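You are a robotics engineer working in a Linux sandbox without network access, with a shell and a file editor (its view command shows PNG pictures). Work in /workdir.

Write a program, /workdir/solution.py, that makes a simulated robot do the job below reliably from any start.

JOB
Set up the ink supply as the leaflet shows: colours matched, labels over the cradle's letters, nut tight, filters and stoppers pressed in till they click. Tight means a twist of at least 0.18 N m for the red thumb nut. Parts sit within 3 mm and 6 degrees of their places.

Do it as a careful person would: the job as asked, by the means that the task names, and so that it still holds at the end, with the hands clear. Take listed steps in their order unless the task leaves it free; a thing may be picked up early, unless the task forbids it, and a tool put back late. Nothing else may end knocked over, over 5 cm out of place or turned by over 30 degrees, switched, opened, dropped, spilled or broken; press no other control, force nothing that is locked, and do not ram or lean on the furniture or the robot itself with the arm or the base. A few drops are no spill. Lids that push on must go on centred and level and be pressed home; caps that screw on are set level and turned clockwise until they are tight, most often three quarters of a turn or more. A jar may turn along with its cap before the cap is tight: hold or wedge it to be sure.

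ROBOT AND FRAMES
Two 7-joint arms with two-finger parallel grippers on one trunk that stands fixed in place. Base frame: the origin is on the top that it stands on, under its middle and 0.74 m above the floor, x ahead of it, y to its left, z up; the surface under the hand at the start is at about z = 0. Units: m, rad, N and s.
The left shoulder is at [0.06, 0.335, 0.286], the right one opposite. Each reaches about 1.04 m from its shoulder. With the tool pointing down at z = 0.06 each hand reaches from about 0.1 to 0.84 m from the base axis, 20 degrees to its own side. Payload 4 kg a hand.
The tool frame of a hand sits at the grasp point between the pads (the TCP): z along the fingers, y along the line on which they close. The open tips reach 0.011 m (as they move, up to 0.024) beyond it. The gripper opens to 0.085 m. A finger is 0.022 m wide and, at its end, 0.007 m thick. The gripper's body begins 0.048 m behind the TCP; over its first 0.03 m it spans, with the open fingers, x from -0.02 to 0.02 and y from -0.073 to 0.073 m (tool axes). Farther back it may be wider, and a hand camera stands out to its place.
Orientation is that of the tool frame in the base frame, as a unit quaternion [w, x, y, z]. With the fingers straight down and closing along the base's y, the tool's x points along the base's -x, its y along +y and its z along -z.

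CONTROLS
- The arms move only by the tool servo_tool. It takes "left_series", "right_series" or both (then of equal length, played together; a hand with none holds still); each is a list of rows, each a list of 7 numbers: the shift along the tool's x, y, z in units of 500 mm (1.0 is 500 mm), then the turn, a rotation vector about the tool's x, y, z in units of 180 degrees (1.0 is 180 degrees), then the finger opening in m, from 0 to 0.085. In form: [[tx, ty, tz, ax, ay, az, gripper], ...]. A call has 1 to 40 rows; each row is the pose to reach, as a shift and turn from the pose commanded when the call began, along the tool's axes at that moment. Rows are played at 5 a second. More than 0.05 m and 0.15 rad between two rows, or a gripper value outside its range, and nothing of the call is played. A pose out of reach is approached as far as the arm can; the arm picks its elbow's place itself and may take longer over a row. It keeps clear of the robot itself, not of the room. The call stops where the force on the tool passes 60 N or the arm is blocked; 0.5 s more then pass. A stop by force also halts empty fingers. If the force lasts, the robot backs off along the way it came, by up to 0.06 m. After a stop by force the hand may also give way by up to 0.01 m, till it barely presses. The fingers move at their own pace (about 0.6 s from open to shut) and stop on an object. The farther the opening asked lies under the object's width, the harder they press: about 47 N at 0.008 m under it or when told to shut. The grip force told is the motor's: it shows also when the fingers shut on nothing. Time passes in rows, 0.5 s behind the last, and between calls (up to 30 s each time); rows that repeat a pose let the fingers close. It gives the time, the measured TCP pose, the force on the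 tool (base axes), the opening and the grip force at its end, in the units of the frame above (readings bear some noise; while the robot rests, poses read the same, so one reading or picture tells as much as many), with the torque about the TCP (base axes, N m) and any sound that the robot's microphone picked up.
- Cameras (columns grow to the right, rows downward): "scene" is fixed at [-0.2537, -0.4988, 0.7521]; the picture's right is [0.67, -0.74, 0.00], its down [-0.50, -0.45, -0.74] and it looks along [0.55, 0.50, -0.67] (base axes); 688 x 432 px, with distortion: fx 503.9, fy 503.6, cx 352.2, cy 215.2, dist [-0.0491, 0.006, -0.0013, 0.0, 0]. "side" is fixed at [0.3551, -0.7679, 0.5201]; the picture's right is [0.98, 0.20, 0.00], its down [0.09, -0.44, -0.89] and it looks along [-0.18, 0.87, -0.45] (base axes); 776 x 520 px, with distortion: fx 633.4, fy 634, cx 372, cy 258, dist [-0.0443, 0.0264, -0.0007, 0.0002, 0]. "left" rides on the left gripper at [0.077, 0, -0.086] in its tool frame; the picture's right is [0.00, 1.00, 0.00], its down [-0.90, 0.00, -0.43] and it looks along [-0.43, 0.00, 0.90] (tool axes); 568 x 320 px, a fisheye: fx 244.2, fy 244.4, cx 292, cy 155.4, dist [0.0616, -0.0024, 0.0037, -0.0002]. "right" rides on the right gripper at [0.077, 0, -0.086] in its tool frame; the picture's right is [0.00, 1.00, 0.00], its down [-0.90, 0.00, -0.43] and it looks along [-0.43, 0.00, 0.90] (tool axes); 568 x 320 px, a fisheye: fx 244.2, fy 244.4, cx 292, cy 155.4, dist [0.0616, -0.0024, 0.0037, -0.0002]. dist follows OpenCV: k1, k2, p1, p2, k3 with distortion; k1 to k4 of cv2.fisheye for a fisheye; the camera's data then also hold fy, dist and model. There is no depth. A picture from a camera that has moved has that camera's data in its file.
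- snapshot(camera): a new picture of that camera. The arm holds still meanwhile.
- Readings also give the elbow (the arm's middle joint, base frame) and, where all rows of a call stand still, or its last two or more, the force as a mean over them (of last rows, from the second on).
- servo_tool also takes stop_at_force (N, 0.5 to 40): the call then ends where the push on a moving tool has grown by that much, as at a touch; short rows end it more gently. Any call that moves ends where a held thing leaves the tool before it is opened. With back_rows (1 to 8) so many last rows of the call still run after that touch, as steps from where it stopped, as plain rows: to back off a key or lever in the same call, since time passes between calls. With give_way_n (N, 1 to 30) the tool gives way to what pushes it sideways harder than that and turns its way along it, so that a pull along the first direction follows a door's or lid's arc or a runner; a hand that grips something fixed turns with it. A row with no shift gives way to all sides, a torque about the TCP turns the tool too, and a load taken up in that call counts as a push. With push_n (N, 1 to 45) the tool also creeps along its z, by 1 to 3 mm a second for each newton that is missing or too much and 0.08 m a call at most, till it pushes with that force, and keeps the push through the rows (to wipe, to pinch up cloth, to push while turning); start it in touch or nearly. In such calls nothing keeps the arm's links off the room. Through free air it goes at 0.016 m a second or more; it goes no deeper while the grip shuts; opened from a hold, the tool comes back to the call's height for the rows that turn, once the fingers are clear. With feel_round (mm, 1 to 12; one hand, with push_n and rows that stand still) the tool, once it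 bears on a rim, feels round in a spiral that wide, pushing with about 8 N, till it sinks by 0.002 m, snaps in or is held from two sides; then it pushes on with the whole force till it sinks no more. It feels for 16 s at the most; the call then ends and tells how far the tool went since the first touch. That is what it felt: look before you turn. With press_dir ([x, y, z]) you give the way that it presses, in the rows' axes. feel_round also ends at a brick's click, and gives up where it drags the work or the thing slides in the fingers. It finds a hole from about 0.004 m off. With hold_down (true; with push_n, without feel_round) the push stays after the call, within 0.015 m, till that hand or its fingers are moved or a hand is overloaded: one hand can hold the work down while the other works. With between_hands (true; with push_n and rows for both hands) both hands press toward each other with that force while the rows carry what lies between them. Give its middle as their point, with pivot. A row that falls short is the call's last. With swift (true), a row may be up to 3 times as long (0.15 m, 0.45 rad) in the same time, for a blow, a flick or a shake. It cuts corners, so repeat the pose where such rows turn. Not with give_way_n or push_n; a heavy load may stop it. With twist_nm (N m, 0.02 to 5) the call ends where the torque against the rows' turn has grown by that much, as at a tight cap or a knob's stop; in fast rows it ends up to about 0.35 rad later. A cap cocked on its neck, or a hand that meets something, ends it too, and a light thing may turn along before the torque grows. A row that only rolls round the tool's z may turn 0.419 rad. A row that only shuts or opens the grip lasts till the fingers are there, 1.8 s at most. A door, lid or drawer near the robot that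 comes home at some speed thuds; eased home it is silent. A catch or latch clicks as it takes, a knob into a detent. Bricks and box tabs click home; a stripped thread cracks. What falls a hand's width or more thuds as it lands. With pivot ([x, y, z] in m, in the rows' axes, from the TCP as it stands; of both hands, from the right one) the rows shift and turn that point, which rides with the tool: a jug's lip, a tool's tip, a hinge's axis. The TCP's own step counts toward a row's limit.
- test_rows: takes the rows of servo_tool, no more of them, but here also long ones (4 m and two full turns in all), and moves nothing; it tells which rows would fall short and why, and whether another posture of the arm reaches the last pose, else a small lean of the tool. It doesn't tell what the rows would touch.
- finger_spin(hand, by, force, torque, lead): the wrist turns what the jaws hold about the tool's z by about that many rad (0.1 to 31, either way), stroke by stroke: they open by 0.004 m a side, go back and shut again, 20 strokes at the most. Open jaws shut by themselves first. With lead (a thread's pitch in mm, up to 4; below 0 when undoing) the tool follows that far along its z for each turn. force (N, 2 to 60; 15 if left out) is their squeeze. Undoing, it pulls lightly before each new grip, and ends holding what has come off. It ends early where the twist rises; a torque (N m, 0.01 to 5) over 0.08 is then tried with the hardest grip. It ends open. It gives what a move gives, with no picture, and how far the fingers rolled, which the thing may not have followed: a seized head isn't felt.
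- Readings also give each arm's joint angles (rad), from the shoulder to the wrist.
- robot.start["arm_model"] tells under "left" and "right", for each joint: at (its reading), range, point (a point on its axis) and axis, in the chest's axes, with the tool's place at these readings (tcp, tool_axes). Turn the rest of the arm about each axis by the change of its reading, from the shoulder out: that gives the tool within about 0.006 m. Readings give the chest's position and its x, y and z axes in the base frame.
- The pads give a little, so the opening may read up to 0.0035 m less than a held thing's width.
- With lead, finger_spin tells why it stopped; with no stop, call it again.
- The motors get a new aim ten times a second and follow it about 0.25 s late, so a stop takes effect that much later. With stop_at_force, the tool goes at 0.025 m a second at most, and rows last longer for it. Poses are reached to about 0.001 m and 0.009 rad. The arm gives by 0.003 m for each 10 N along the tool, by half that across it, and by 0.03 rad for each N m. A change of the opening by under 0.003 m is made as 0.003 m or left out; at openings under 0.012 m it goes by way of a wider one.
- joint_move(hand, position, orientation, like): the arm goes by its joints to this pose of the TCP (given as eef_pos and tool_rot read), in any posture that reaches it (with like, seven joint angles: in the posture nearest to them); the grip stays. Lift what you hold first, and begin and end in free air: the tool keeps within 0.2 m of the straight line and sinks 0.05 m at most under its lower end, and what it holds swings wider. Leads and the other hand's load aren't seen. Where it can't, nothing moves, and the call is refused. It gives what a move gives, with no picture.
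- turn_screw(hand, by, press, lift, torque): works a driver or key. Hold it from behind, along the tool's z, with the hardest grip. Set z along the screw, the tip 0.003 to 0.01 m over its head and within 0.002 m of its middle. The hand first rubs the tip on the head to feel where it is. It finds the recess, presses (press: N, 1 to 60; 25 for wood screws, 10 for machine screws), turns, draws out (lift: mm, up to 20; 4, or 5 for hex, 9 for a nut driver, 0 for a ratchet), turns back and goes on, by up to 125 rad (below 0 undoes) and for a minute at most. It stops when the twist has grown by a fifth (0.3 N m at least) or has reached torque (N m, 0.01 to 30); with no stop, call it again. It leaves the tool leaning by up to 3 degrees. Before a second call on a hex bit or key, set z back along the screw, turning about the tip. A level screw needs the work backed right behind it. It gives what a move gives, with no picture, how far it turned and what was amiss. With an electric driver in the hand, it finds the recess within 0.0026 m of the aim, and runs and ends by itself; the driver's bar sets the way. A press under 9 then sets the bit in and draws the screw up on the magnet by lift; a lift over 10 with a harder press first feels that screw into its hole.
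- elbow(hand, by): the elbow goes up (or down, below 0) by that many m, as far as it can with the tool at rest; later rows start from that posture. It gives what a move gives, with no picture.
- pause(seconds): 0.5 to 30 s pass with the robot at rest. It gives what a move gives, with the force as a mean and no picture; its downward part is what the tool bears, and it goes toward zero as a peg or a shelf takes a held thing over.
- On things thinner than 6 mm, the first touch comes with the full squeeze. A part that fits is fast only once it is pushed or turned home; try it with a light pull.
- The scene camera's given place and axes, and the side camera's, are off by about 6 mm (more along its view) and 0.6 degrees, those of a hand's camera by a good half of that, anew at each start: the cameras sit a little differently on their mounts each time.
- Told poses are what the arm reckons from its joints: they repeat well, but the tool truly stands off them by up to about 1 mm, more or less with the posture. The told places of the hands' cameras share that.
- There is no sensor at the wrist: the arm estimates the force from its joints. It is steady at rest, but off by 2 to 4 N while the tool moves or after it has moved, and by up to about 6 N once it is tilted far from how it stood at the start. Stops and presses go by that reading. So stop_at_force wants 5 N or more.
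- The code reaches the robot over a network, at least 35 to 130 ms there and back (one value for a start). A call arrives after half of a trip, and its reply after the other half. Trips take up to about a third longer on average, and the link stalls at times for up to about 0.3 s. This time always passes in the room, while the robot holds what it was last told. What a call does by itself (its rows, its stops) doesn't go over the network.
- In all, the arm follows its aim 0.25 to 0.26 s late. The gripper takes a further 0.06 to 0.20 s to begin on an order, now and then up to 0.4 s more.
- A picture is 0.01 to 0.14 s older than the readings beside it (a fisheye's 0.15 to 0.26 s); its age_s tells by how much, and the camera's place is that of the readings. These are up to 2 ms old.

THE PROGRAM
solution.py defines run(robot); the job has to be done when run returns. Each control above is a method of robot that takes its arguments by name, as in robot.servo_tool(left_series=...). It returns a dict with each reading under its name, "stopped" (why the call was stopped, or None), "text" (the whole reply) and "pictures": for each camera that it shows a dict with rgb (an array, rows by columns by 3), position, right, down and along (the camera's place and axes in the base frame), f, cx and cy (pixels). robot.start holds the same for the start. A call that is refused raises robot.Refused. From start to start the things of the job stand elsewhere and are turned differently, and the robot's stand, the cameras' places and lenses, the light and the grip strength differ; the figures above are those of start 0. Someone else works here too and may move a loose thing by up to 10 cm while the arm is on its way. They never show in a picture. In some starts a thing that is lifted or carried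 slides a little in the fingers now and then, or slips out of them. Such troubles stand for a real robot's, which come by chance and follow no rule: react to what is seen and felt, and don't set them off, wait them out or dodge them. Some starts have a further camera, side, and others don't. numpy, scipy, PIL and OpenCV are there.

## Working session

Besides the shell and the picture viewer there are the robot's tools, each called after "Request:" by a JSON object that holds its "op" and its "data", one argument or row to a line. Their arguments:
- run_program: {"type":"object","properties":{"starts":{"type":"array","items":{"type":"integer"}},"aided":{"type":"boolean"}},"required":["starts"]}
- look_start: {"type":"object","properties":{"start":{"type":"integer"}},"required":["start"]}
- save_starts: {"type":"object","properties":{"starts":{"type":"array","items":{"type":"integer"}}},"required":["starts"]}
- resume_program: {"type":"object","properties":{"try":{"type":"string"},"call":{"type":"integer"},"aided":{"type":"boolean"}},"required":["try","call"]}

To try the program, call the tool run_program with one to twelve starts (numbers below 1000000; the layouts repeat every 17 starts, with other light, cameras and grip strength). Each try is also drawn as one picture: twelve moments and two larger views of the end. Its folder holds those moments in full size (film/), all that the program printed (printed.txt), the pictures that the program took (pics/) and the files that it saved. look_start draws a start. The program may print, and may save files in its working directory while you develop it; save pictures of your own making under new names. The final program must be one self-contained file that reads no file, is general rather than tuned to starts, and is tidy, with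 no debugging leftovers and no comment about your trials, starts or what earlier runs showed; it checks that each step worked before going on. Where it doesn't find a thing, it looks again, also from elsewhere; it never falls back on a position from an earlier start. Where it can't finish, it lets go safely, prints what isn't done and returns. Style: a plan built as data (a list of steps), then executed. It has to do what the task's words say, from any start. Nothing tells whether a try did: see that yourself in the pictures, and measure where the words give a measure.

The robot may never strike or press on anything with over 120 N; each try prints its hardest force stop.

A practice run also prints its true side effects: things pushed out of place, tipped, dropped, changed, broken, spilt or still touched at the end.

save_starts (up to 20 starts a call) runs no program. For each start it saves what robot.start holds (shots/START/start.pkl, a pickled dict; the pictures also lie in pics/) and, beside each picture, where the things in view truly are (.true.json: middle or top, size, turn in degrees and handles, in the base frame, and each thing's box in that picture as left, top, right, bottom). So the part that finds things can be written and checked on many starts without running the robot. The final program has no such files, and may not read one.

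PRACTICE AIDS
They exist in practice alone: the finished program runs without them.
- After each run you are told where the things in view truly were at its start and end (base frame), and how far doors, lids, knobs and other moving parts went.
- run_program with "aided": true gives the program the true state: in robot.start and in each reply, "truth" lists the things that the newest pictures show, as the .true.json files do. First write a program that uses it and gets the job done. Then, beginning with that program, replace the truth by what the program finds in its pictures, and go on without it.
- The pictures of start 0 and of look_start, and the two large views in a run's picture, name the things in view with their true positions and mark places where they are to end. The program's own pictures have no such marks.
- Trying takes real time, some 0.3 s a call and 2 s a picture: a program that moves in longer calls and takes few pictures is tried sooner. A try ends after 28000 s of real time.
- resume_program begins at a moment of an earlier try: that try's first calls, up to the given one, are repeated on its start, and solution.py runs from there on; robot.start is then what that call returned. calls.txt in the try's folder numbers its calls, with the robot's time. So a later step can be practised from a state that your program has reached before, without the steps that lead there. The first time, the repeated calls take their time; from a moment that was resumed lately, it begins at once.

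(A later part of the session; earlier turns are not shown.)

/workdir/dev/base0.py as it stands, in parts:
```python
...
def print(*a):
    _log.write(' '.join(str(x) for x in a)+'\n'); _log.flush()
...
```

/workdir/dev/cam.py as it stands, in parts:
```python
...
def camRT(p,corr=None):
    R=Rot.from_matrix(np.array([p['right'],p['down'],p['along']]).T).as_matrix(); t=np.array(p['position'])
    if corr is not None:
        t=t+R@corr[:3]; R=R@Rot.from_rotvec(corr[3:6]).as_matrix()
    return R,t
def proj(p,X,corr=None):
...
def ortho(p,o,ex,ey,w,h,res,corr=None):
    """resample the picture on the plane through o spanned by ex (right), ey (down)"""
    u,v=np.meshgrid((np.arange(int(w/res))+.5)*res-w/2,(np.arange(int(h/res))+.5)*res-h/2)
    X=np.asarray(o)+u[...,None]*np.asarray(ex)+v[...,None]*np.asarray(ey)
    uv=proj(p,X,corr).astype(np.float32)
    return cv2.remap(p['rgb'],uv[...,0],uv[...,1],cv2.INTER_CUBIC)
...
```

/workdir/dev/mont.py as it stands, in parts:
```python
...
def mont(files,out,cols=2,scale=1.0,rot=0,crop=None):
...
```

View /workdir/tmp/a4.png

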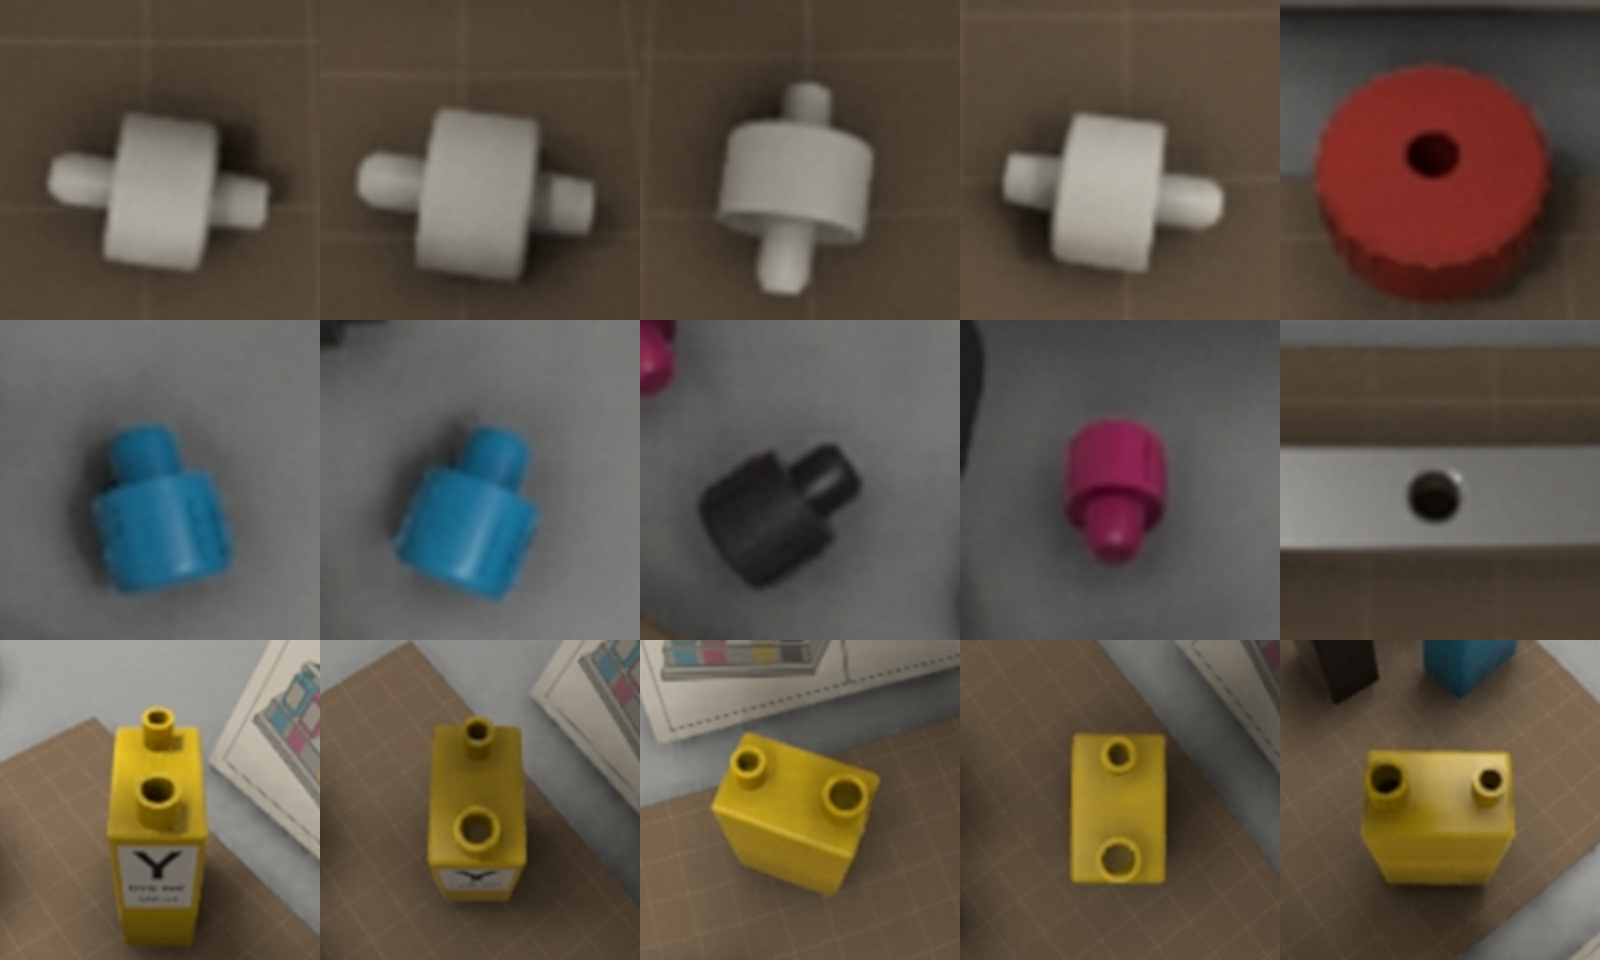

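View /workdir/tmp/a5.png

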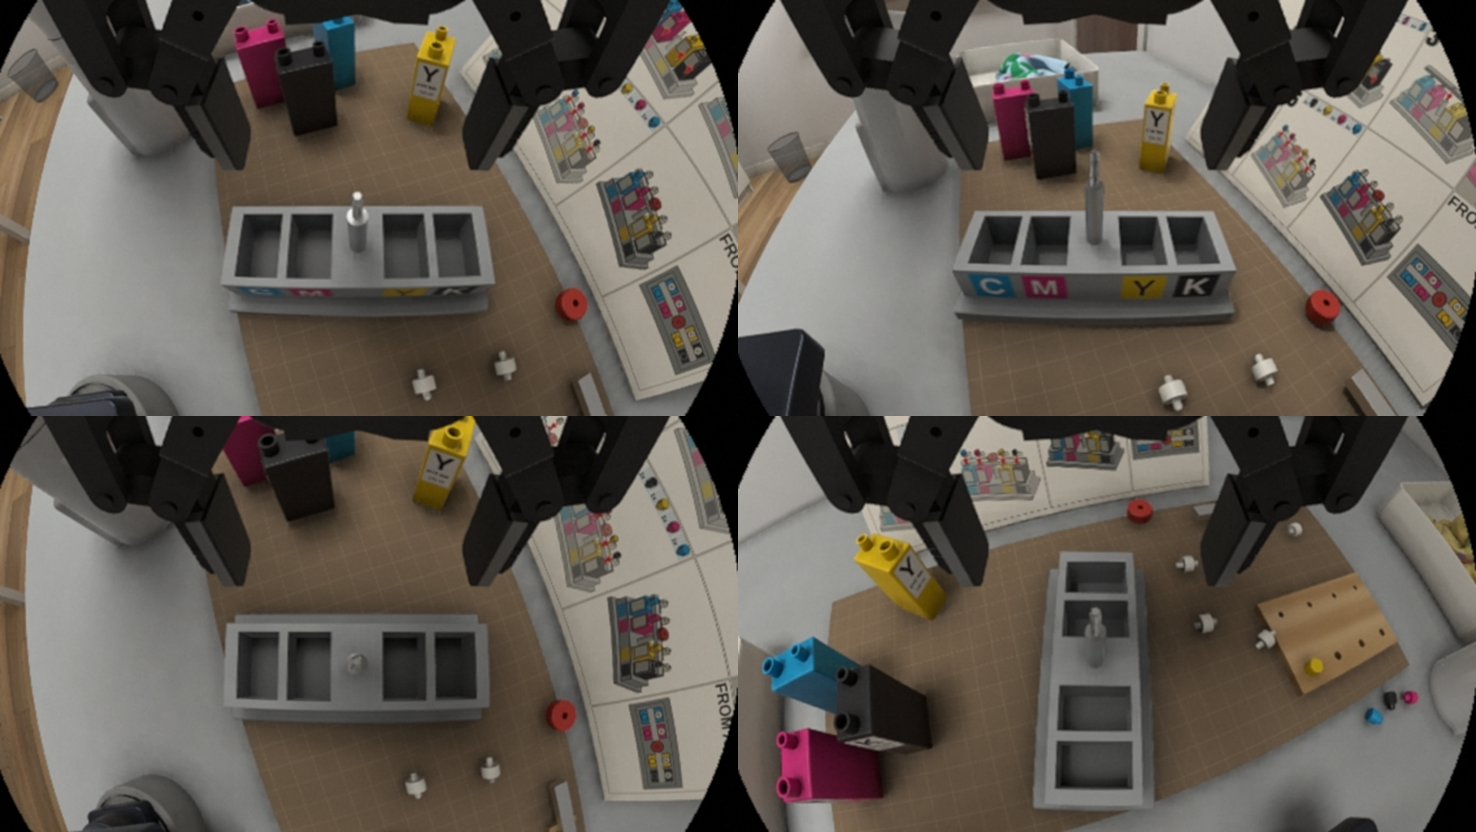

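View /workdir/tmp/a6.png

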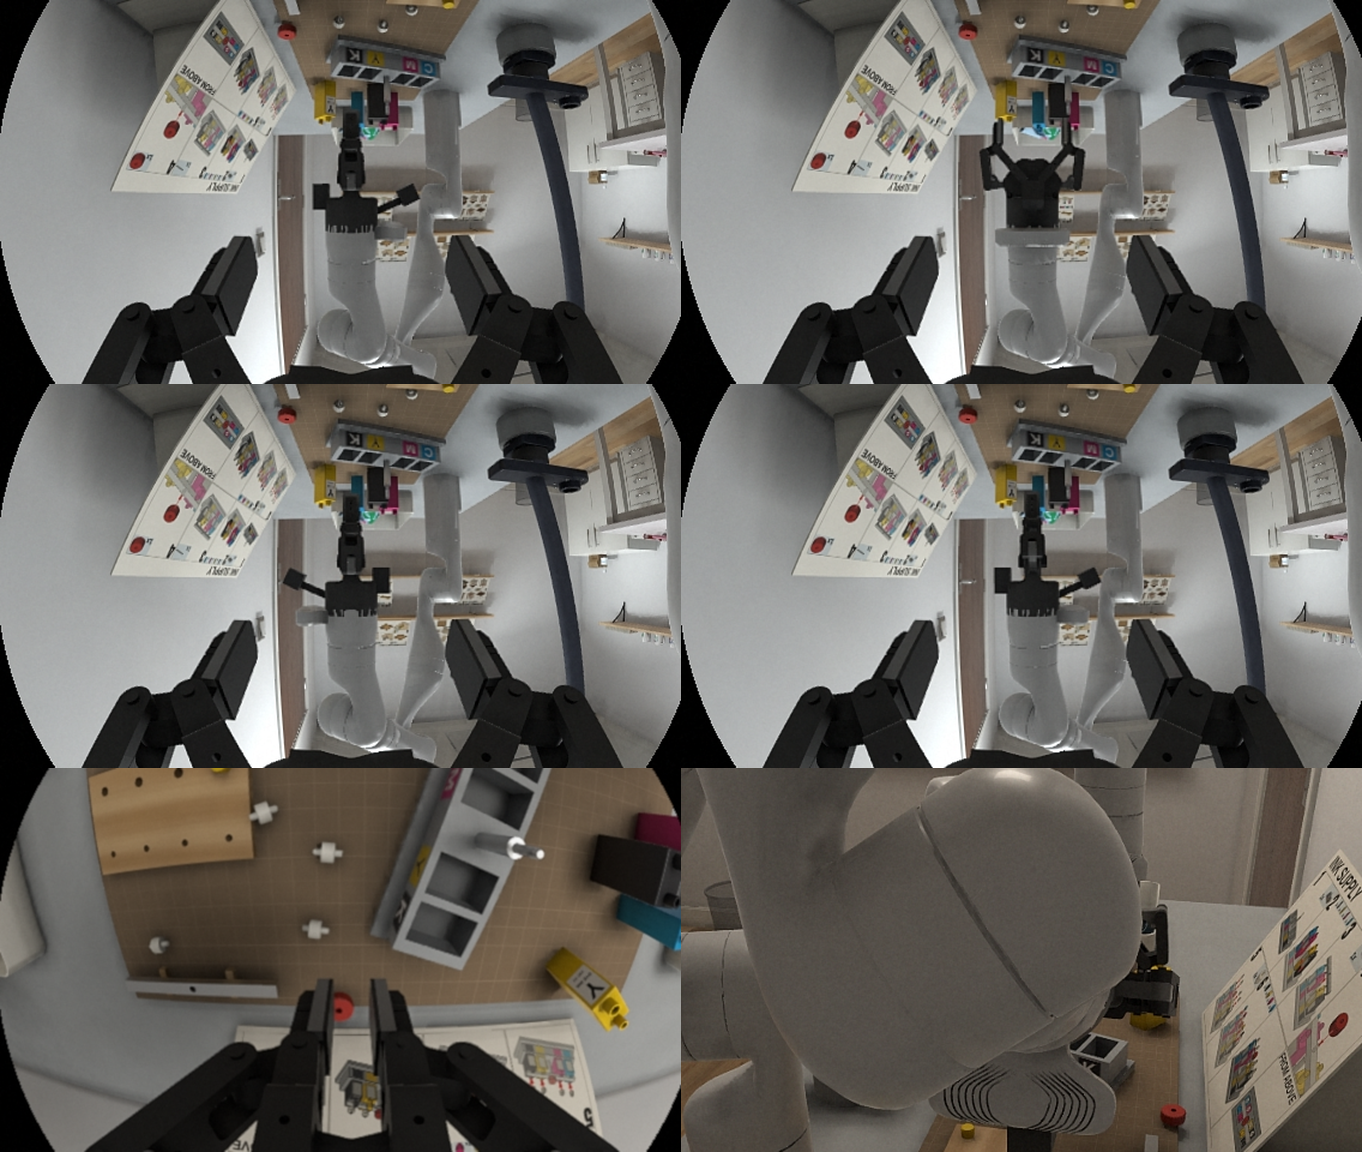

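```bash
cd /workdir; mkdir -p src; cat > src/a_head.py <<'EOF'
"""Set up the ink supply: tanks, clamp bar, thumb nut, air filters, stoppers."""
import itertools
from dataclasses import dataclass, field

import cv2
import numpy as np
from scipy.spatial.transform import Rotation

MM = 0.001
DEG = np.pi / 180
X, Y, Z = np.eye(3)
HANDS = ("left", "right")


class Trouble(Exception):
    """A move or a look did not go as meant; the step may be tried again."""


# ---------------------------------------------------------------- geometry

def unit(v):
    v = np.asarray(v, float)
    return v / np.maximum(np.linalg.norm(v, axis=-1, keepdims=True), 1e-12)


def turn(rotvec):
    return Rotation.from_rotvec(rotvec).as_matrix()


def rotvec(R):
    return Rotation.from_matrix(R).as_rotvec()


def angle(a, b):
    return float(np.arccos(np.clip(unit(a) @ unit(b), -1, 1)))


def swing(a, b):
    """The shortest turn that takes direction a to direction b."""
    axis = np.cross(a, b)
    if np.linalg.norm(axis) < 1e-9:
        axis = np.cross(a, X if abs(a[0]) < 0.9 else Y)
    return turn(unit(axis) * angle(a, b))


class Pose:
    """A rigid frame: axes R, origin p.  `a @ b` chains frames, `a(points)` maps points."""

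    def __init__(self, R=None, p=(0, 0, 0)):
        self.R = np.eye(3) if R is None else np.array(R, float)
        self.p = np.array(p, float)

    def __matmul__(self, other):
        return Pose(self.R @ other.R, self(other.p))

    def __call__(self, points):
        return np.asarray(points) @ self.R.T + self.p

    def inv(self):
        return Pose(self.R.T, -self.R.T @ self.p)

    def shifted(self, by):
        return Pose(self.R, self.p + by)

    def turned(self, by):
        """Turned about its own origin by a rotation vector of the parent frame."""
        return Pose(turn(by) @ self.R, self.p)

    def gap(self, other):
        return np.linalg.norm(other.p - self.p), np.linalg.norm(rotvec(self.R.T @ other.R))

    @property
    def yaw(self):
        return np.arctan2(self.R[1, 0], self.R[0, 0])


def upright(p, yaw=0.0):
    return Pose(turn(Z * yaw), p)


class Solids:
    """Boxes and cylinders (round about their own z), for sight lines and clearances."""

    def __init__(self, R=(), c=(), half=(), round_=()):
        self.R = np.reshape(R, (-1, 3, 3))
        self.c = np.reshape(c, (-1, 3))
        self.half = np.reshape(half, (-1, 3))
        self.round = np.array(round_, bool)

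    def __add__(self, other):
        return Solids(np.r_[self.R, other.R], np.r_[self.c, other.c],
                      np.r_[self.half, other.half], np.r_[self.round, other.round])

    def placed(self, pose):
        return Solids(pose.R @ self.R, pose(self.c), self.half, self.round)

    def grown(self, by):
        return Solids(self.R, self.c, self.half + by, self.round)

    def _local(self, points):
        return (np.reshape(points, (1, -1, 3)) - self.c[:, None]) @ self.R

    def distance(self, points):
        """Signed distance of each point from the nearest solid."""
        if not len(self.c):
            return np.ones(len(points))
        q = np.abs(self._local(points))
        q[self.round, :, 0] = np.hypot(q[self.round, :, 0], q[self.round, :, 1])
        q[self.round, :, 1] = 0
        q -= self.half[:, None]
        outside = np.sqrt((np.maximum(q, 0) ** 2).sum(2))
        return (outside + np.minimum(q.max(2), 0)).min(0)

    def hide(self, eye, points):
        """Which points lie behind a solid, seen from the eye."""
        o = self._local(eye)
        d = self._local(points) - o + 1e-12
        a, b = (-self.half[:, None] - o) / d, (self.half[:, None] - o) / d
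        enter, leave = np.minimum(a, b).max(2), np.maximum(a, b).min(2)
        dd, od = (d[..., :2] ** 2).sum(2), (o[..., :2] * d[..., :2]).sum(2)
        disc = od ** 2 - dd * ((o[..., :2] ** 2).sum(2) - self.half[:, :1] ** 2)
        root, ring = np.sqrt(np.maximum(disc, 0)), self.round[:, None]
        enter = np.where(ring, np.maximum(enter, (-od - root) / dd), enter)
        leave = np.where(ring, np.minimum(leave, (-od + root) / dd), leave)
        return ((enter < leave) & (enter < 1) & (leave > 0)).any(0)

    def skin(self, step):
        """Points spread over the surfaces."""
        out = []
        for R, c, half, ring in zip(self.R, self.c, self.half, self.round):
            axes = [np.linspace(-1, 1, int(np.ceil(2 * h / step)) + 1) for h in half]
            g = np.stack(np.meshgrid(*axes), -1).reshape(-1, 3)
            g = g[np.abs(g).max(1) > 0.999]
            if ring:
                g[:, :2] = unit(g[:, :2]) * np.abs(g[:, :2]).max(1, keepdims=True)
            out.append((g * half) @ R.T + c)
        return np.concatenate(out)


def box(xs, ys, zs):
    """A box between the given limits, in millimetres."""
    lim = np.array([xs, ys, zs], float) * MM
    return Solids(np.eye(3), lim.mean(1), np.ptp(lim, axis=1) / 2, [False])


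def cylinder(x, y, radius, zs):
    solid = box((x - radius, x + radius), (y - radius, y + radius), zs)
    return Solids(solid.R, solid.c, solid.half, [True])


class Shape:
    """A part's solids and the edges that a camera sees on it (built in millimetres)."""

    def __init__(self, step):
        self.step = step
        self.solids = Solids()
        self.points, self.tangents = np.zeros((0, 3)), np.zeros((0, 3))
        self.flanks = []

    def _add(self, points, tangents):
        self.points = np.r_[self.points, points * MM]
        self.tangents = np.r_[self.tangents, np.broadcast_to(unit(tangents), points.shape)]

    def line(self, a, b):
        a, b = np.array(a, float), np.array(b, float)
        n = int(np.clip(np.linalg.norm(b - a) / self.step, 1, 40))
        self._add(a + (np.arange(n)[:, None] + 0.75) / (n + 0.5) * (b - a), b - a)

    def loop(self, corners):
        for a, b in zip(corners, corners[1:] + corners[:1]):
            self.line(a, b)

    def rectangle(self, xs, ys, z):
        self.loop([(xs[i], ys[j], z) for i, j in ((0, 0), (1, 0), (1, 1), (0, 1))])

    def ring(self, x, y, radius, z):
        n = max(16, int(2 * np.pi * radius / self.step))
        t = np.arange(n) * 2 * np.pi / n
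        self._add(np.c_[x + radius * np.cos(t), y + radius * np.sin(t), 0 * t + z],
                  np.c_[-np.sin(t), np.cos(t), 0 * t])

    def block(self, xs, ys, zs, foot=True):
        self.solids += box(xs, ys, zs)
        for z in zs if foot else zs[1:]:
            self.rectangle(xs, ys, z)
        for x, y in itertools.product(xs, ys):
            self.line((x, y, zs[0]), (x, y, zs[1]))

    def lathe(self, profile, x=0.0, y=0.0, rims=None):
        """A turned piece from (radius, z) pairs; `rims` picks those that show as rings."""
        for (r0, z0), (r1, z1) in zip(profile, profile[1:]):
            self.solids += cylinder(x, y, min(r0, r1), (z0, z1))
            n = max(1, int((z1 - z0) / self.step))
            for t in (np.arange(n) + 0.75) / (n + 0.5):
                self.flanks.append([x, y, z0 + t * (z1 - z0), r0 + t * (r1 - r0), (r1 - r0) / (z1 - z0)])
        for k in range(len(profile)) if rims is None else rims:
            self.ring(x, y, *profile[k])

    def edges(self, eye):
        """Points and tangents of all edges, with the outlines of turned pieces from this eye."""
        points, tangents = [self.points], [self.tangents]
        if self.flanks:
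            f = np.array(self.flanks)
            centre, radius, slope = f[:, :3] * MM, f[:, 3] * MM, f[:, 4]
            d = eye - centre
            cosine = (radius + slope * d[:, 2]) / np.maximum(np.hypot(d[:, 0], d[:, 1]), 1e-9)
            ok = np.abs(cosine) < 0.9
            for side in (-1, 1):
                t = np.arctan2(d[ok, 1], d[ok, 0]) + side * np.arccos(cosine[ok])
                out = np.c_[np.cos(t), np.sin(t), 0 * t]
                points.append(centre[ok] + radius[ok, None] * out)
                tangents.append(unit(Z + slope[ok, None] * out))
        return np.concatenate(points), np.concatenate(tangents)

EOF
cat > dev/measure.py <<'EOF'
import sys,pickle; sys.path.insert(0,'/workdir')
exec(open('/workdir/src/a_head.py').read())
from dev.cam import *
from dev.mont import mont
from scipy.optimize import least_squares
np.set_printoptions(precision=3,suppress=True,linewidth=160)
def prep(p):
    if 'img' not in p:
        p['img']=p['rgb'].astype(np.float32)
    return p
def match(p,cal,shape,pose,L):
    R,t=camRT(p,cal); eye=pose.inv()(t)
    P,T=shape.edges(eye)
    vis=~shape.solids.grown(-0.00005).hide(eye,P+unit(eye-P)*0.0003)
    W=pose(P); uv=proj(p,W,cal); tt=proj(p,pose(P+T*1e-4),cal)-uv; tt=unit(tt); n=np.c_[-tt[:,1],tt[:,0]]
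    vis&=(uv[:,0]>20)&(uv[:,0]<548)&(uv[:,1]>5)&(uv[:,1]<315)
    vis&=~((uv[:,1]>185)&(np.abs(uv[:,0]-290)>70))&(uv[:,1]<295)
    s=np.arange(-L-1,L+1.01,0.25)
    prof=0
    for o in(-0.7,0,0.7):
        q=(uv[:,None]+s[None,:,None]*n[:,None]+o*tt[:,None]).astype(np.float32)
        prof=prof+cv2.remap(p['img'],q[...,0],q[...,1],cv2.INTER_CUBIC)/3
    g=np.linalg.norm(prof[:,4:]-prof[:,:-4],axis=2); s=s[2:-2]
    pk=(g[:,1:-1]>=g[:,2:])&(g[:,1:-1]>=g[:,:-2])
    sc=np.where(pk,g[:,1:-1]*np.exp(-.5*(s[1:-1]/(0.6*L))**2),0); k=sc.argmax(1)+1; i=np.arange(len(k))
    a,b,c=g[i,k-1],g[i,k],g[i,k+1]
    off=s[k]+0.25*0.5*(a-c)/np.minimum(a-2*b+c,-1e-6)
    ok=vis&(sc.max(1)>6)
    return ok,n,uv+off[:,None]*n,b,vis
def fitall(views,build,dims,free,pose,cal,dof=(0,1,5),fitcal=False,Ls=(5,3,2,1.5,1.5),perview=False):
    dims=dict(dims); cal=cal.copy()
    views=[prep(p) for p in views]; V=np.zeros((len(views),6))
    for L in Ls:
        sh=build(dims); M=[match(p,cal+v,sh,pose,L) for p,v in zip(views,V)]
        eyes=[pose.inv()(camRT(p,cal+v)[1]) for p,v in zip(views,V)]
        nf=len(free)
        def un(x):
            d=dict(dims); 
            for k,v in zip(free,x): d[k]+=v
            tw=np.zeros(6); tw[list(dof)]=x[nf:nf+len(dof)]
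            ps=Pose(pose.R@turn(tw[3:]*0.01),pose.p+tw[:3]*MM)
            o=nf+len(dof)
            c=cal+(x[o:o+6]*MM if fitcal else 0)
            vv=V.copy()
            if perview: vv[:,:3]+=x[o+6*fitcal:].reshape(-1,3)*MM
            return d,ps,c,vv
        def res(x):
            d,ps,c,vv=un(x); s=build(d); out=[]
            for p,(ok,n,tg,b,_),e,v in zip(views,M,eyes,vv):
                P=s.edges(e)[0]
                if len(P)!=len(ok): P=sh.edges(e)[0]
                out.append((((proj(p,ps(P),c+v)-tg)*n).sum(1)*np.minimum(1,b/25))[ok])
            out.append(x[:nf]*0.3)
            if perview: out.append(vv[:,:3].ravel()/MM*0.5)
            return np.concatenate(out)
        r=least_squares(res,np.zeros(nf+len(dof)+6*fitcal+3*len(views)*perview),loss='soft_l1',f_scale=0.15*L,diff_step=None,max_nfev=8,x_scale=1.0)
        dims,pose,cal,V=un(r.x)
    print('med res %.3f n %d'%(np.median(np.abs(r.fun)),len(r.fun)),'pose',pose.p*1000,rotvec(pose.R)/DEG,'cal',cal*1000)
    print({k:round(float(dims[k]),2) for k in free})
    if perview: print(V[:,:3].T*1000)
    return dims,pose,cal
def overlay(p,cal,shape,pose,r,scale):
    prep(p); ok,n,tg,b,vis=match(p,cal,shape,pose,2)
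    R,t=camRT(p,cal); P=shape.edges(pose.inv()(t))[0]; uv=proj(p,pose(P),cal)
    c=np.round(uv[vis].mean(0)).astype(int)
    im=cv2.getRectSubPix(p['rgb'],(2*r[0],2*r[1]),(c[0]-.5,c[1]-.5)); im=cv2.resize(im,None,fx=scale,fy=scale,interpolation=cv2.INTER_CUBIC)
    for q,o in zip(uv[vis],ok[vis]):
        x=(q-c+r+.5)*scale-.5
        cv2.circle(im,tuple(np.round(x).astype(int)),1,(0,255,0) if o else (255,0,0),-1)
    return im[::-1,::-1].copy()
EOF
cat > dev/m1.py <<'EOF'
exec(open('/workdir/dev/measure.py').read())
L=pickle.load(open('runs/004_start0/log.pkl','rb'))
T=lambda t:[p for p in L if p['tag']==t]
class Sh(Shape):
    def line(s,a,b,n=10):
        a,b=np.array(a,float),np.array(b,float); s._add(a+(np.arange(n)[:,None]+0.75)/(n+0.5)*(b-a),b-a)
def cradle(d):
    s=Sh(4)
    s.block((-d['bx'],d['bx']),(-d['by'],d['by']),(0,d['bz']),foot=False)
    s.block((-d['wx'],d['wx']),(-d['wy'],d['wy']),(d['bz'],d['wz']),foot=False)
    for x in(-d['x2'],-d['x1'],d['x1'],d['x2']):
        s.rectangle((x-d['sx'],x+d['sx']),(-d['sy'],d['sy']),d['wz'])
    for x in(-d['x2'],-d['x1'],d['x1'],d['x2']):
        s.loop([(x+i*d['lx'],-d['wy']-.1,z) for i,z in((-1,d['l0']),(1,d['l0']),(1,d['l1']),(-1,d['l1']))])
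    s.lathe([(d['r0'],d['wz']),(d['r0'],d['z0'])],rims=[1])
    s.lathe([(d['r1'],d['z0']),(d['r1'],d['z1'])],rims=[1])
    return s
d=dict(bx=105,by=45,bz=8,wx=95,wy=32,wz=40,x1=34,x2=72,sx=16,sy=25,lx=14,l0=12,l1=36,r0=6,z0=91,r1=3,z1=117)
pose=upright([0.235,0.091,0.009],-18*DEG); cal=np.zeros(6)
if len(sys.argv)>1:
    d,pose,cal=fitall(T('cradle'),cradle,d,[k for k in d if k not in('bx',)],pose,cal,fitcal=True,Ls=(7,5,4,3,2,1.5))
    d,pose,cal=fitall(T('cradle'),cradle,d,[k for k in d],pose,cal,fitcal=True,Ls=(2,1.5),perview=True)
    pickle.dump((d,pose.R,pose.p,cal),open('tmp/cr.pkl','wb'))
mont([overlay(T('cradle')[k],cal,cradle(d),pose,(125,80),3) for k in (2,8,9,6)],'tmp/b1.png',2)
EOF
time python3 dev/m1.py 1
```

```text
med res 0.176 n 4479 pose [234.882  90.759   9.   ] [  0.     0.   -17.94] cal [ 0.154  3.685  0.649 -1.147 -5.041  0.409]
{'by': 44.91, 'bz': 9.58, 'wx': 88.01, 'wy': 31.12, 'wz': 44.21, 'x1': 34.17, 'x2': 72.39, 'sx': 15.68, 'sy': 24.69, 'lx': 14.73, 'l0': 18.61, 'l1': 44.43, 'r0': 5.91, 'z0': 93.51, 'r1': 2.08, 'z1': 117.5}
med res 0.140 n 4538 pose [234.926  90.797   9.   ] [  0.      0.    -17.943] cal [ 0.026  3.388  0.578 -2.722 -4.506  0.621]
{'bx': 105.25, 'by': 44.81, 'bz': 9.67, 'wx': 87.97, 'wy': 31.14, 'wz': 44.38, 'x1': 34.16, 'x2': 72.35, 'sx': 15.67, 'sy': 24.68, 'lx': 14.84, 'l0': 18.58, 'l1': 44.42, 'r0': 5.9, 'z0': 93.38, 'r1': 2.06, 'z1': 117.38}
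[[-0.007  0.033  0.079  0.049  0.044 -0.01   0.038  0.028 -0.271  0.243 -0.023 -0.217]
 [ 0.132  0.073  0.213 -0.011 -0.103  0.036 -0.301 -0.133  0.083 -0.015 -0.222  0.258]
 [ 0.018 -0.043  0.078 -0.166  0.093  0.251  0.022  0.015 -0.471  0.215  0.199 -0.269]]
real	0m7.495s
user	0m11.687s
sys	0m0.207s
```

View /workdir/tmp/b1.png

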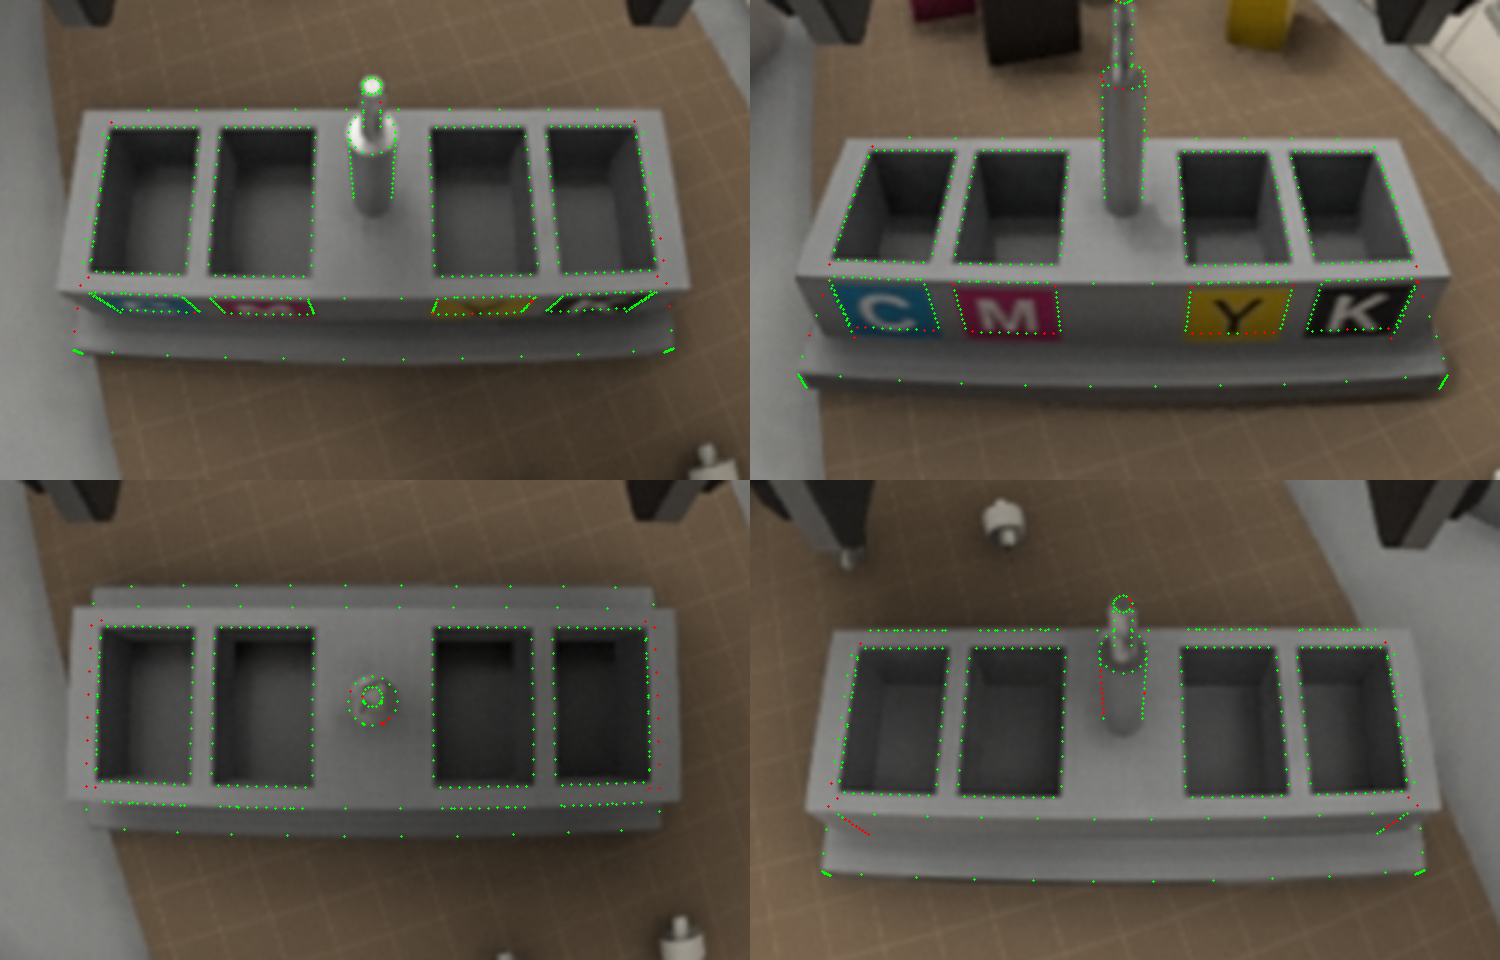

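```bash
cd /workdir; sed -i "s/^d=dict(bx=105.*/d=dict(bx=105,by=45,bz=10,wx=100,wy=31,wz=45,x1=34,x2=72,sx=15.7,sy=24.7,lx=15,l0=13,l1=42,r0=6,z0=94,r1=3,z1=117)/; s/cal=np.zeros(6)/cal=np.array([0.1,3.5,0.6,-2,-5,0.5])*MM/; s/Ls=(7,5,4,3,2,1.5)/Ls=(4,3,2,1.5)/" dev/m1.py; python3 dev/m1.py 1
cat > dev/m2.py <<'EOF'
exec(open('/workdir/dev/measure.py').read())
L=pickle.load(open('runs/004_start0/log.pkl','rb'))
T=lambda t:[p for p in L if p['tag']==t]
cal=pickle.load(open('tmp/cr.pkl','rb'))[3]
class Sh(Shape):
    def line(s,a,b,n=14):
        a,b=np.array(a,float),np.array(b,float); s._add(a+(np.arange(n)[:,None]+0.75)/(n+0.5)*(b-a),b-a)
    def ring(self, x, y, radius, z,n=24):
        t = np.arange(n) * 2 * np.pi / n
        self._add(np.c_[x + radius * np.cos(t), y + radius * np.sin(t), 0 * t + z],np.c_[-np.sin(t), np.cos(t), 0 * t])
    def lathe(self, profile, x=0.0, y=0.0, rims=None):
        for (r0, z0), (r1, z1) in zip(profile, profile[1:]):
            self.solids += cylinder(x, y, min(r0, r1), (z0, z1)); n=6
            for t in (np.arange(n) + 0.75) / (n + 0.5):
                self.flanks.append([x, y, z0 + t * (z1 - z0), r0 + t * (r1 - r0), (r1 - r0) / (z1 - z0)])
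        for k in range(len(profile)) if rims is None else rims: self.ring(x, y, *profile[k])
ims=[]
def tank(d):
    s=Sh(3); s.block((-d['x'],d['x']),(-d['y'],d['y']),(0,d['h']))
    s.lathe([(d['rf'],d['h']),(d['rf'],d['hf'])],0,d['yf'],rims=[1]); s.ring(0,d['yf'],d['if'],d['hf'])
    s.lathe([(d['rb'],d['h']),(d['rb'],d['hb'])],0,d['yb'],rims=[1]); s.ring(0,d['yb'],d['ib'],d['hb'])
    s.loop([(i*d['lx'],-d['y']-.1,z) for i,z in((-1,d['l0']),(1,d['l0']),(1,d['l1']),(-1,d['l1']))])
    return s
d={'x':15,'y':24,'h':86,'rf':6.5,'if':4.3,'yf':-16,'hf':96,'rb':5,'ib':3,'yb':16,'hb':96,'lx':13,'l0':42,'l1':82}
d,pose,_=fitall(T('tank'),tank,d,list(d),upright([0.36,0.235,0.009],-37*DEG),cal,Ls=(5,3,2,2,1.5,1.5),perview=True)
ims+=[overlay(T('tank')[k],cal,tank(d),pose,(60,70),3) for k in (0,2,4,5)]
def filt(d):
    s=Sh(1); s.lathe([(d['r'],-d['h']),(d['r'],d['h'])])
    s.lathe([(d['rt'],d['h']),(d['rt'],d['zt'])],rims=[1])
    s.lathe([(d['r0'],d['z0']),(d['rs'],d['z1']),(d['rs'],-d['h'])],rims=[0])
    return s
d=dict(r=8,h=5,rt=2.8,zt=11,r0=1.8,z0=-12,rs=2.8,z1=-10.5)
for sg in(1,):
    a=np.array([-0.139,-0.99,0])*sg
    dd,pose,_=fitall(T('filter'),filt,d,list(d),Pose(swing(Z,a),[0.317,-0.031,0.017]),cal,dof=(0,1,2,3,4),Ls=(4,3,2,1.5,1.5),perview=True)
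ims+=[overlay(T('filter')[k],cal,filt(dd),pose,(36,42),5) for k in (1,2)]
def stop(d):
    s=Sh(1); s.lathe([(d['r'],-d['h']),(d['r'],d['h']-.7),(d['r']-.7,d['h'])],rims=[0,2])
    s.lathe([(d['r0'],d['z0']),(d['rs'],d['z1']),(d['rs'],-d['h'])],rims=[0])
    return s
d=dict(r=7,h=6,r0=2.8,z0=-13,rs=4,z1=-11)
best=None
a=np.array([np.cos(40*DEG),np.sin(40*DEG),0])
dd,pose,_=fitall(T('stopper'),stop,d,list(d),Pose(swing(Z,a),np.array([0.1,-0.165,0.007])+a*0.0035),cal,dof=(0,1,2,3,4),Ls=(5,3,2,1.5,1.5),perview=True)
ims+=[overlay(T('stopper')[k],cal,stop(dd),pose,(36,42),5) for k in (0,1)]
def nut(d):
    s=Sh(1); s.lathe([(d['r'],d['z0']),(d['r'],d['h'])]); s.ring(0,0,d['i'],d['h']); return s
d=dict(r=14,z0=0,h=16,i=3.2)
dd,pose,_=fitall(T('nut')+T('filter')[:1]+T('cradle')[2:3]+T('cradle')[8:10],nut,d,list(d),upright([0.398,-0.012,0.009]),cal,dof=(0,1),Ls=(5,3,2,1.5,1.5))
ims+=[overlay(T('nut')[k],cal,nut(dd),pose,(36,42),5) for k in (0,)]
def bar(d):
    s=Sh(1); s.block((-d['x'],d['x']),(-d['y'],d['y']),(d['z0'],d['h'])); s.ring(0,0,d['i'],d['h']); return s
d=dict(x=90,y=7,z0=0,h=10,i=3.5)
dd,pose,_=fitall(T('bar')+T('rack')[:1],bar,d,list(d),upright([0.375,-0.16,0.018],-90*DEG),cal,Ls=(5,3,2,1.5,1.5))
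def rack(d):
    s=Sh(1); s.block((-d['x'],d['x']),(-d['y'],d['y']),(9,d['h']),foot=False)
    for k in(-1.5,-.5,.5,1.5):
        s.ring(d['xf'],k*d['p']+d['o'],d['rf'],d['h']); s.ring(d['xs'],k*d['p']+d['o'],d['rs'],d['h'])
    return s
d=dict(x=45,y=80,h=19,xf=30,xs=-30,p=42,rf=3.2,rs=4.3,o=0)
dd,pose,_=fitall(T('rack'),rack,d,list(d),upright([0.205,-0.163,0.0]),cal,Ls=(9,7,5,3,2,1.5,1.5))
ims+=[overlay(T('rack')[k],cal,rack(dd),pose,(180,140),1) for k in (0,)]
mont(ims,'tmp/b2.png',5)
EOF
python3 dev/m2.py
```

```text
med res 0.167 n 4579 pose [234.882  90.745   9.   ] [  0.      0.    -17.897] cal [-0.059  2.67   0.704 -5.16  -4.119  0.082]
{'by': 44.84, 'bz': 10.15, 'wx': 98.53, 'wy': 31.15, 'wz': 44.03, 'x1': 34.19, 'x2': 72.41, 'sx': 15.69, 'sy': 24.7, 'lx': 14.73, 'l0': 15.29, 'l1': 44.16, 'r0': 5.89, 'z0': 92.75, 'r1': 2.35, 'z1': 116.75}
med res 0.133 n 4638 pose [234.91  90.77   9.  ] [  0.      0.    -17.985] cal [ 0.023  2.653  0.563 -5.589 -4.612  1.478]
{'bx': 104.98, 'by': 44.81, 'bz': 10.27, 'wx': 98.48, 'wy': 31.16, 'wz': 44.24, 'x1': 34.18, 'x2': 72.4, 'sx': 15.68, 'sy': 24.7, 'lx': 14.82, 'l0': 14.47, 'l1': 44.31, 'r0': 5.92, 'z0': 92.65, 'r1': 2.16, 'z1': 116.85}
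[[-0.039  0.066  0.081  0.039  0.088  0.025  0.028 -0.014 -0.264  0.217 -0.059 -0.197]
 [ 0.118  0.043  0.173 -0.026 -0.107  0.074 -0.25  -0.127  0.076  0.032 -0.195  0.161]
 [-0.047  0.03   0.203 -0.262  0.113  0.155  0.001 -0.027 -0.314  0.036  0.093 -0.04 ]]
med res 0.160 n 1376 pose [360.132 234.83    9.   ] [  0.      0.    -37.345] cal [ 0.023  2.653  0.563 -5.589 -4.612  1.478]
{'x': 14.88, 'y': 23.87, 'h': 83.56, 'rf': 4.74, 'if': 4.78, 'yf': -15.49, 'hf': 95.76, 'rb': 3.26, 'ib': 3.29, 'yb': 15.74, 'hb': 95.76, 'lx': 12.27, 'l0': 37.49, 'l1': 79.36}
[[-0.261  0.133  0.032  0.207  0.127 -0.098]
 [ 0.299 -0.279  0.252  0.088  0.175 -0.151]
 [-0.407  0.276  0.077  0.185 -0.365  0.196]]
med res 0.148 n 437 pose [317.063 -31.366  15.218] [ 90.306 -12.655   0.024] cal [ 0.023  2.653  0.563 -5.589 -4.612  1.478]
{'r': 8.18, 'h': 5.03, 'rt': 2.79, 'zt': 11.42, 'r0': 1.29, 'z0': -12.25, 'rs': 2.74, 'z1': -10.93}
[[ 0.112 -0.091  0.034  0.05 ]
 [ 0.365 -0.109  0.129  0.206]
 [ 0.225  0.014 -0.479  0.456]]
med res 0.116 n 203 pose [ 106.257 -159.492   57.484] [-58.374  70.898  -0.853] cal [ 0.023  2.653  0.563 -5.589 -4.612  1.478]
{'r': 4.18, 'h': 3.43, 'r0': 1.57, 'z0': -7.46, 'rs': 2.3, 'z1': -6.5}
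[[-1.502  2.277]
 [ 0.188  0.072]
 [-0.011  0.132]]
med res 0.277 n 401 pose [398.467 -11.999   9.   ] [0. 0. 0.] cal [ 0.023  2.653  0.563 -5.589 -4.612  1.478]
{'r': 13.96, 'z0': 3.68, 'h': 14.72, 'i': 3.11}
med res 0.230 n 214 pose [ 375.138 -160.063   18.   ] [  0.      0.    -89.892] cal [ 0.023  2.653  0.563 -5.589 -4.612  1.478]
{'x': 90.47, 'y': 6.9, 'z0': 0.08, 'h': 9.56, 'i': 3.52}
med res 0.160 n 682 pose [ 205.194 -163.59     0.   ] [0.    0.    0.176] cal [ 0.023  2.653  0.563 -5.589 -4.612  1.478]
{'x': 48.79, 'y': 84.39, 'h': 17.39, 'xf': 30.43, 'xs': -30.5, 'p': 42.69, 'rf': 2.93, 'rs': 4.39, 'o': 0.13}
```

```bash
cd /workdir; cat > dev/m3.py <<'EOF'
src=open('/workdir/dev/m2.py').read()
exec(src[:src.index('ims=[]')])
import re
for f in ('tank','filt','stop','nut','bar','rack'):
    m=re.search(r'def %s\(d\):\n(    .*\n)+'%f,src); exec(m.group(0))
s1=open('/workdir/dev/m1.py').read(); exec(re.search(r'def cradle\(d\):\n(    .*\n)+',s1).group(0))
a=np.array([np.cos(40*DEG),np.sin(40*DEG),0])
O=[ # build,dims,free,pose,dof,views
[cradle,dict(bx=105,by=45,bz=10,wx=98,wy=31,wz=45,x1=34,x2=72,sx=15.7,sy=24.7,lx=15,l0=15,l1=44,r0=6,z0=94,r1=3,z1=117),['wx','wy','wz','sx','sy','z0','l0','l1','bz','x1','x2'],upright([0.2349,0.0908,0.009],-18*DEG),(0,1,5),T('cradle')],
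[tank,{'x':15,'y':24,'h':84,'rf':6.8,'if':4.6,'yf':-15.5,'hf':96,'rb':5.2,'ib':3.1,'yb':15.5,'hb':96,'lx':12.3,'l0':38,'l1':80},['h','rf','if','yf','rb','ib','yb','l0','l1'],upright([0.3601,0.2348,0.009],-37.3*DEG),(0,1,5),T('tank')],
[filt,dict(r=8,h=5,rt=2.8,zt=11,r0=1.5,z0=-12,rs=2.8,z1=-10.7),['h','rt','zt','z0','rs'],Pose(swing(Z,np.array([-0.139,-0.99,0])),[0.317,-0.0313,0.017]),(0,1,3,4),T('filter')],
[stop,dict(r=7,h=6,r0=2.8,z0=-13,rs=4,z1=-11),['r','h','r0','z0','rs','z1'],Pose(swing(Z,a),np.array([0.1,-0.165,0.007])+a*0.0035),(0,1,3,4),T('stopper')],
[nut,dict(r=14,z0=0,h=16,i=3.2),['i','r'],upright([0.398,-0.012,0.009]),(0,1),T('nut')+T('filter')[:1]+T('cradle')[2:3]+T('cradle')[8:10]],
[rack,dict(x=48,y=83,h=19,xf=30,xs=-30,p=42,rf=3,rs=4.3,o=0),['x','y','rf','rs'],upright([0.205,-0.163,0.0]),(0,1,5),T('rack')],
]
views=list({id(p):prep(p) for o in O for p in o[5]}.values()); vi={id(p):i for i,p in enumerate(views)}; V=np.zeros((len(views),6))
for Lw in (3,2,1.5,1.5):
    M=[]
    for b,d,fr,ps,dof,vs in O:
        sh=b(d); M.append([(match(p,cal+V[vi[id(p)]],sh,ps,Lw),ps.inv()(camRT(p,cal)[1])) for p in vs])
    def un(x):
        c=cal+x[:6]*MM; vv=V.copy(); vv[:,:3]+=x[6:6+3*len(views)].reshape(-1,3)*MM; k=6+3*len(views); out=[]
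        for b,d,fr,ps,dof,vs in O:
            d=dict(d)
            for f in fr: d[f]+=x[k]; k+=1
            tw=np.zeros(6); tw[list(dof)]=x[k:k+len(dof)]; k+=len(dof)
            out.append([b,d,fr,Pose(ps.R@turn(tw[3:]*.01),ps.p+tw[:3]*MM),dof,vs])
        return c,vv,out
    def res(x):
        c,vv,oo=un(x); out=[vv[:,:3].ravel()/MM*1.0]
        for (b,d,fr,ps,dof,vs),m in zip(oo,M):
            s=b(d)
            for p,((ok,n,tg,g,_),e) in zip(vs,m):
                out.append((((proj(p,ps(s.edges(e)[0]),c+vv[vi[id(p)]])-tg)*n).sum(1)*np.minimum(1,g/25))[ok])
        return np.concatenate(out)
    r=least_squares(res,np.zeros(6+3*len(views)+sum(len(o[2])+len(o[4]) for o in O)),loss='soft_l1',f_scale=0.25,max_nfev=5)
    cal,V,O=un(r.x)
print(cal*1000,np.median(abs(r.fun)),V[:,:3].std(0)*1000)
for o in O: print(o[0].__name__,o[3].p*1000,{k:round(float(o[1][k]),2) for k in o[2]})
pickle.dump(cal,open('tmp/cal0.pkl','wb'))
ims=[overlay(O[1][5][k],cal+V[vi[id(O[1][5][k])]],tank(O[1][1]),O[1][3],(45,52),4) for k in (0,2,3)]
ims+=[overlay(O[j][5][k],cal+V[vi[id(O[j][5][k])]],O[j][0](O[j][1]),O[j][3],(36,42),5) for j,k in ((2,1),(3,0),(3,1),(4,0))]
mont(ims,'tmp/b2.png',4)
EOF
time python3 dev/m3.py
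```

```text
[-0.013  3.415 -0.302 -3.967 -4.203  0.253] 0.13800257238919272 [0.146 0.293 0.631]
cradle [234.856  90.845   9.   ] {'wx': 98.58, 'wy': 31.19, 'wz': 45.31, 'sx': 15.7, 'sy': 24.72, 'z0': 93.98, 'l0': 15.22, 'l1': 45.4, 'bz': 11.23, 'x1': 34.21, 'x2': 72.46}
tank [360.225 234.927   9.   ] {'h': 83.63, 'rf': 6.73, 'if': 4.8, 'yf': -15.54, 'rb': 5.32, 'ib': 3.3, 'yb': 15.86, 'l0': 37.41, 'l1': 79.61}
filt [316.925 -31.651  17.   ] {'h': 4.98, 'rt': 2.76, 'zt': 11.27, 'z0': -12.06, 'rs': 2.71}
stop [ 102.461 -162.779    7.   ] {'r': 7.14, 'h': 5.95, 'r0': 2.81, 'z0': -12.98, 'rs': 4.01, 'z1': -11.23}
nut [398.746 -11.882   9.   ] {'i': 3.11, 'r': 13.86}
rack [ 205.196 -163.148    0.   ] {'x': 48.01, 'y': 83.03, 'rf': 2.89, 'rs': 4.32}
real	0m25.308s
user	0m28.624s
sys	0m0.164s
```

```bash
cd /workdir; cat > dev/m4.py <<'EOF'
exec(open('/workdir/dev/measure.py').read())
L=pickle.load(open('runs/004_start0/log.pkl','rb'))
H=[p for p in L if p['tag']=='hand' and p['cam']=='right']
def grid(im,x0,y0,res,step,sx=1,sy=-1):
    h,w=im.shape[:2]; im=im.copy()
    for v in range(-1000,1001,step):
        u=int(w/2+sx*(v-x0)/res)
        if 0<=u<w: cv2.line(im,(u,0),(u,h),(0,255,0) if v%50==0 else (0,120,0),1); v%20==0 and cv2.putText(im,str(v),(u-10,12),0,0.33,(255,0,0))
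        u=int(h/2+sy*(v-y0)/res)
        if 0<=u<h: cv2.line(im,(0,u),(w,u),(0,255,0) if v%50==0 else (0,120,0),1); v%20==0 and cv2.putText(im,str(v),(0,u+3),0,0.33,(255,0,0))
    return im
o=[]
for k in (0,1,4):
    p=H[k]; tcp=np.array(p['state']['left_eef_pos'])
    im=ortho(p,tcp+[0,0,0.08],X,-Z,0.24,0.26,0.0005); im=(255*(im/255.)**0.6).astype(np.uint8)
    o.append(cv2.addWeighted(grid(im,0,80,0.5,10),0.4,im,0.6,0))
mont(o,'tmp/b3.png',3)
EOF
python3 dev/m4.py
```

```text
Traceback (most recent call last):
  File "/workdir/dev/m4.py", line 14, in <module>
    p=H[k]; tcp=np.array(p['state']['left_eef_pos'])
                         ~~~~~~~~~~^^^^^^^^^^^^^^^^
KeyError: 'left_eef_pos'
```

```bash
cd /workdir; python3 -c "
import pickle
L=pickle.load(open('runs/004_start0/log.pkl','rb')); print(L[0]['state'], L[0].keys())"; sed -i "s/tcp=np.array(p\['state'\]\['left_eef_pos'\])/tcp=np.array([0.3,0,0.17])/" dev/m4.py; python3 dev/m4.py
```

```text
{'stopped': None, 'taken': ''} dict_keys(['position', 'right', 'down', 'along', 'f', 'cx', 'cy', 'fy', 'dist', 'model', 'age_s', 'rgb', 'cam', 'tag', 'truth', 'state'])
```

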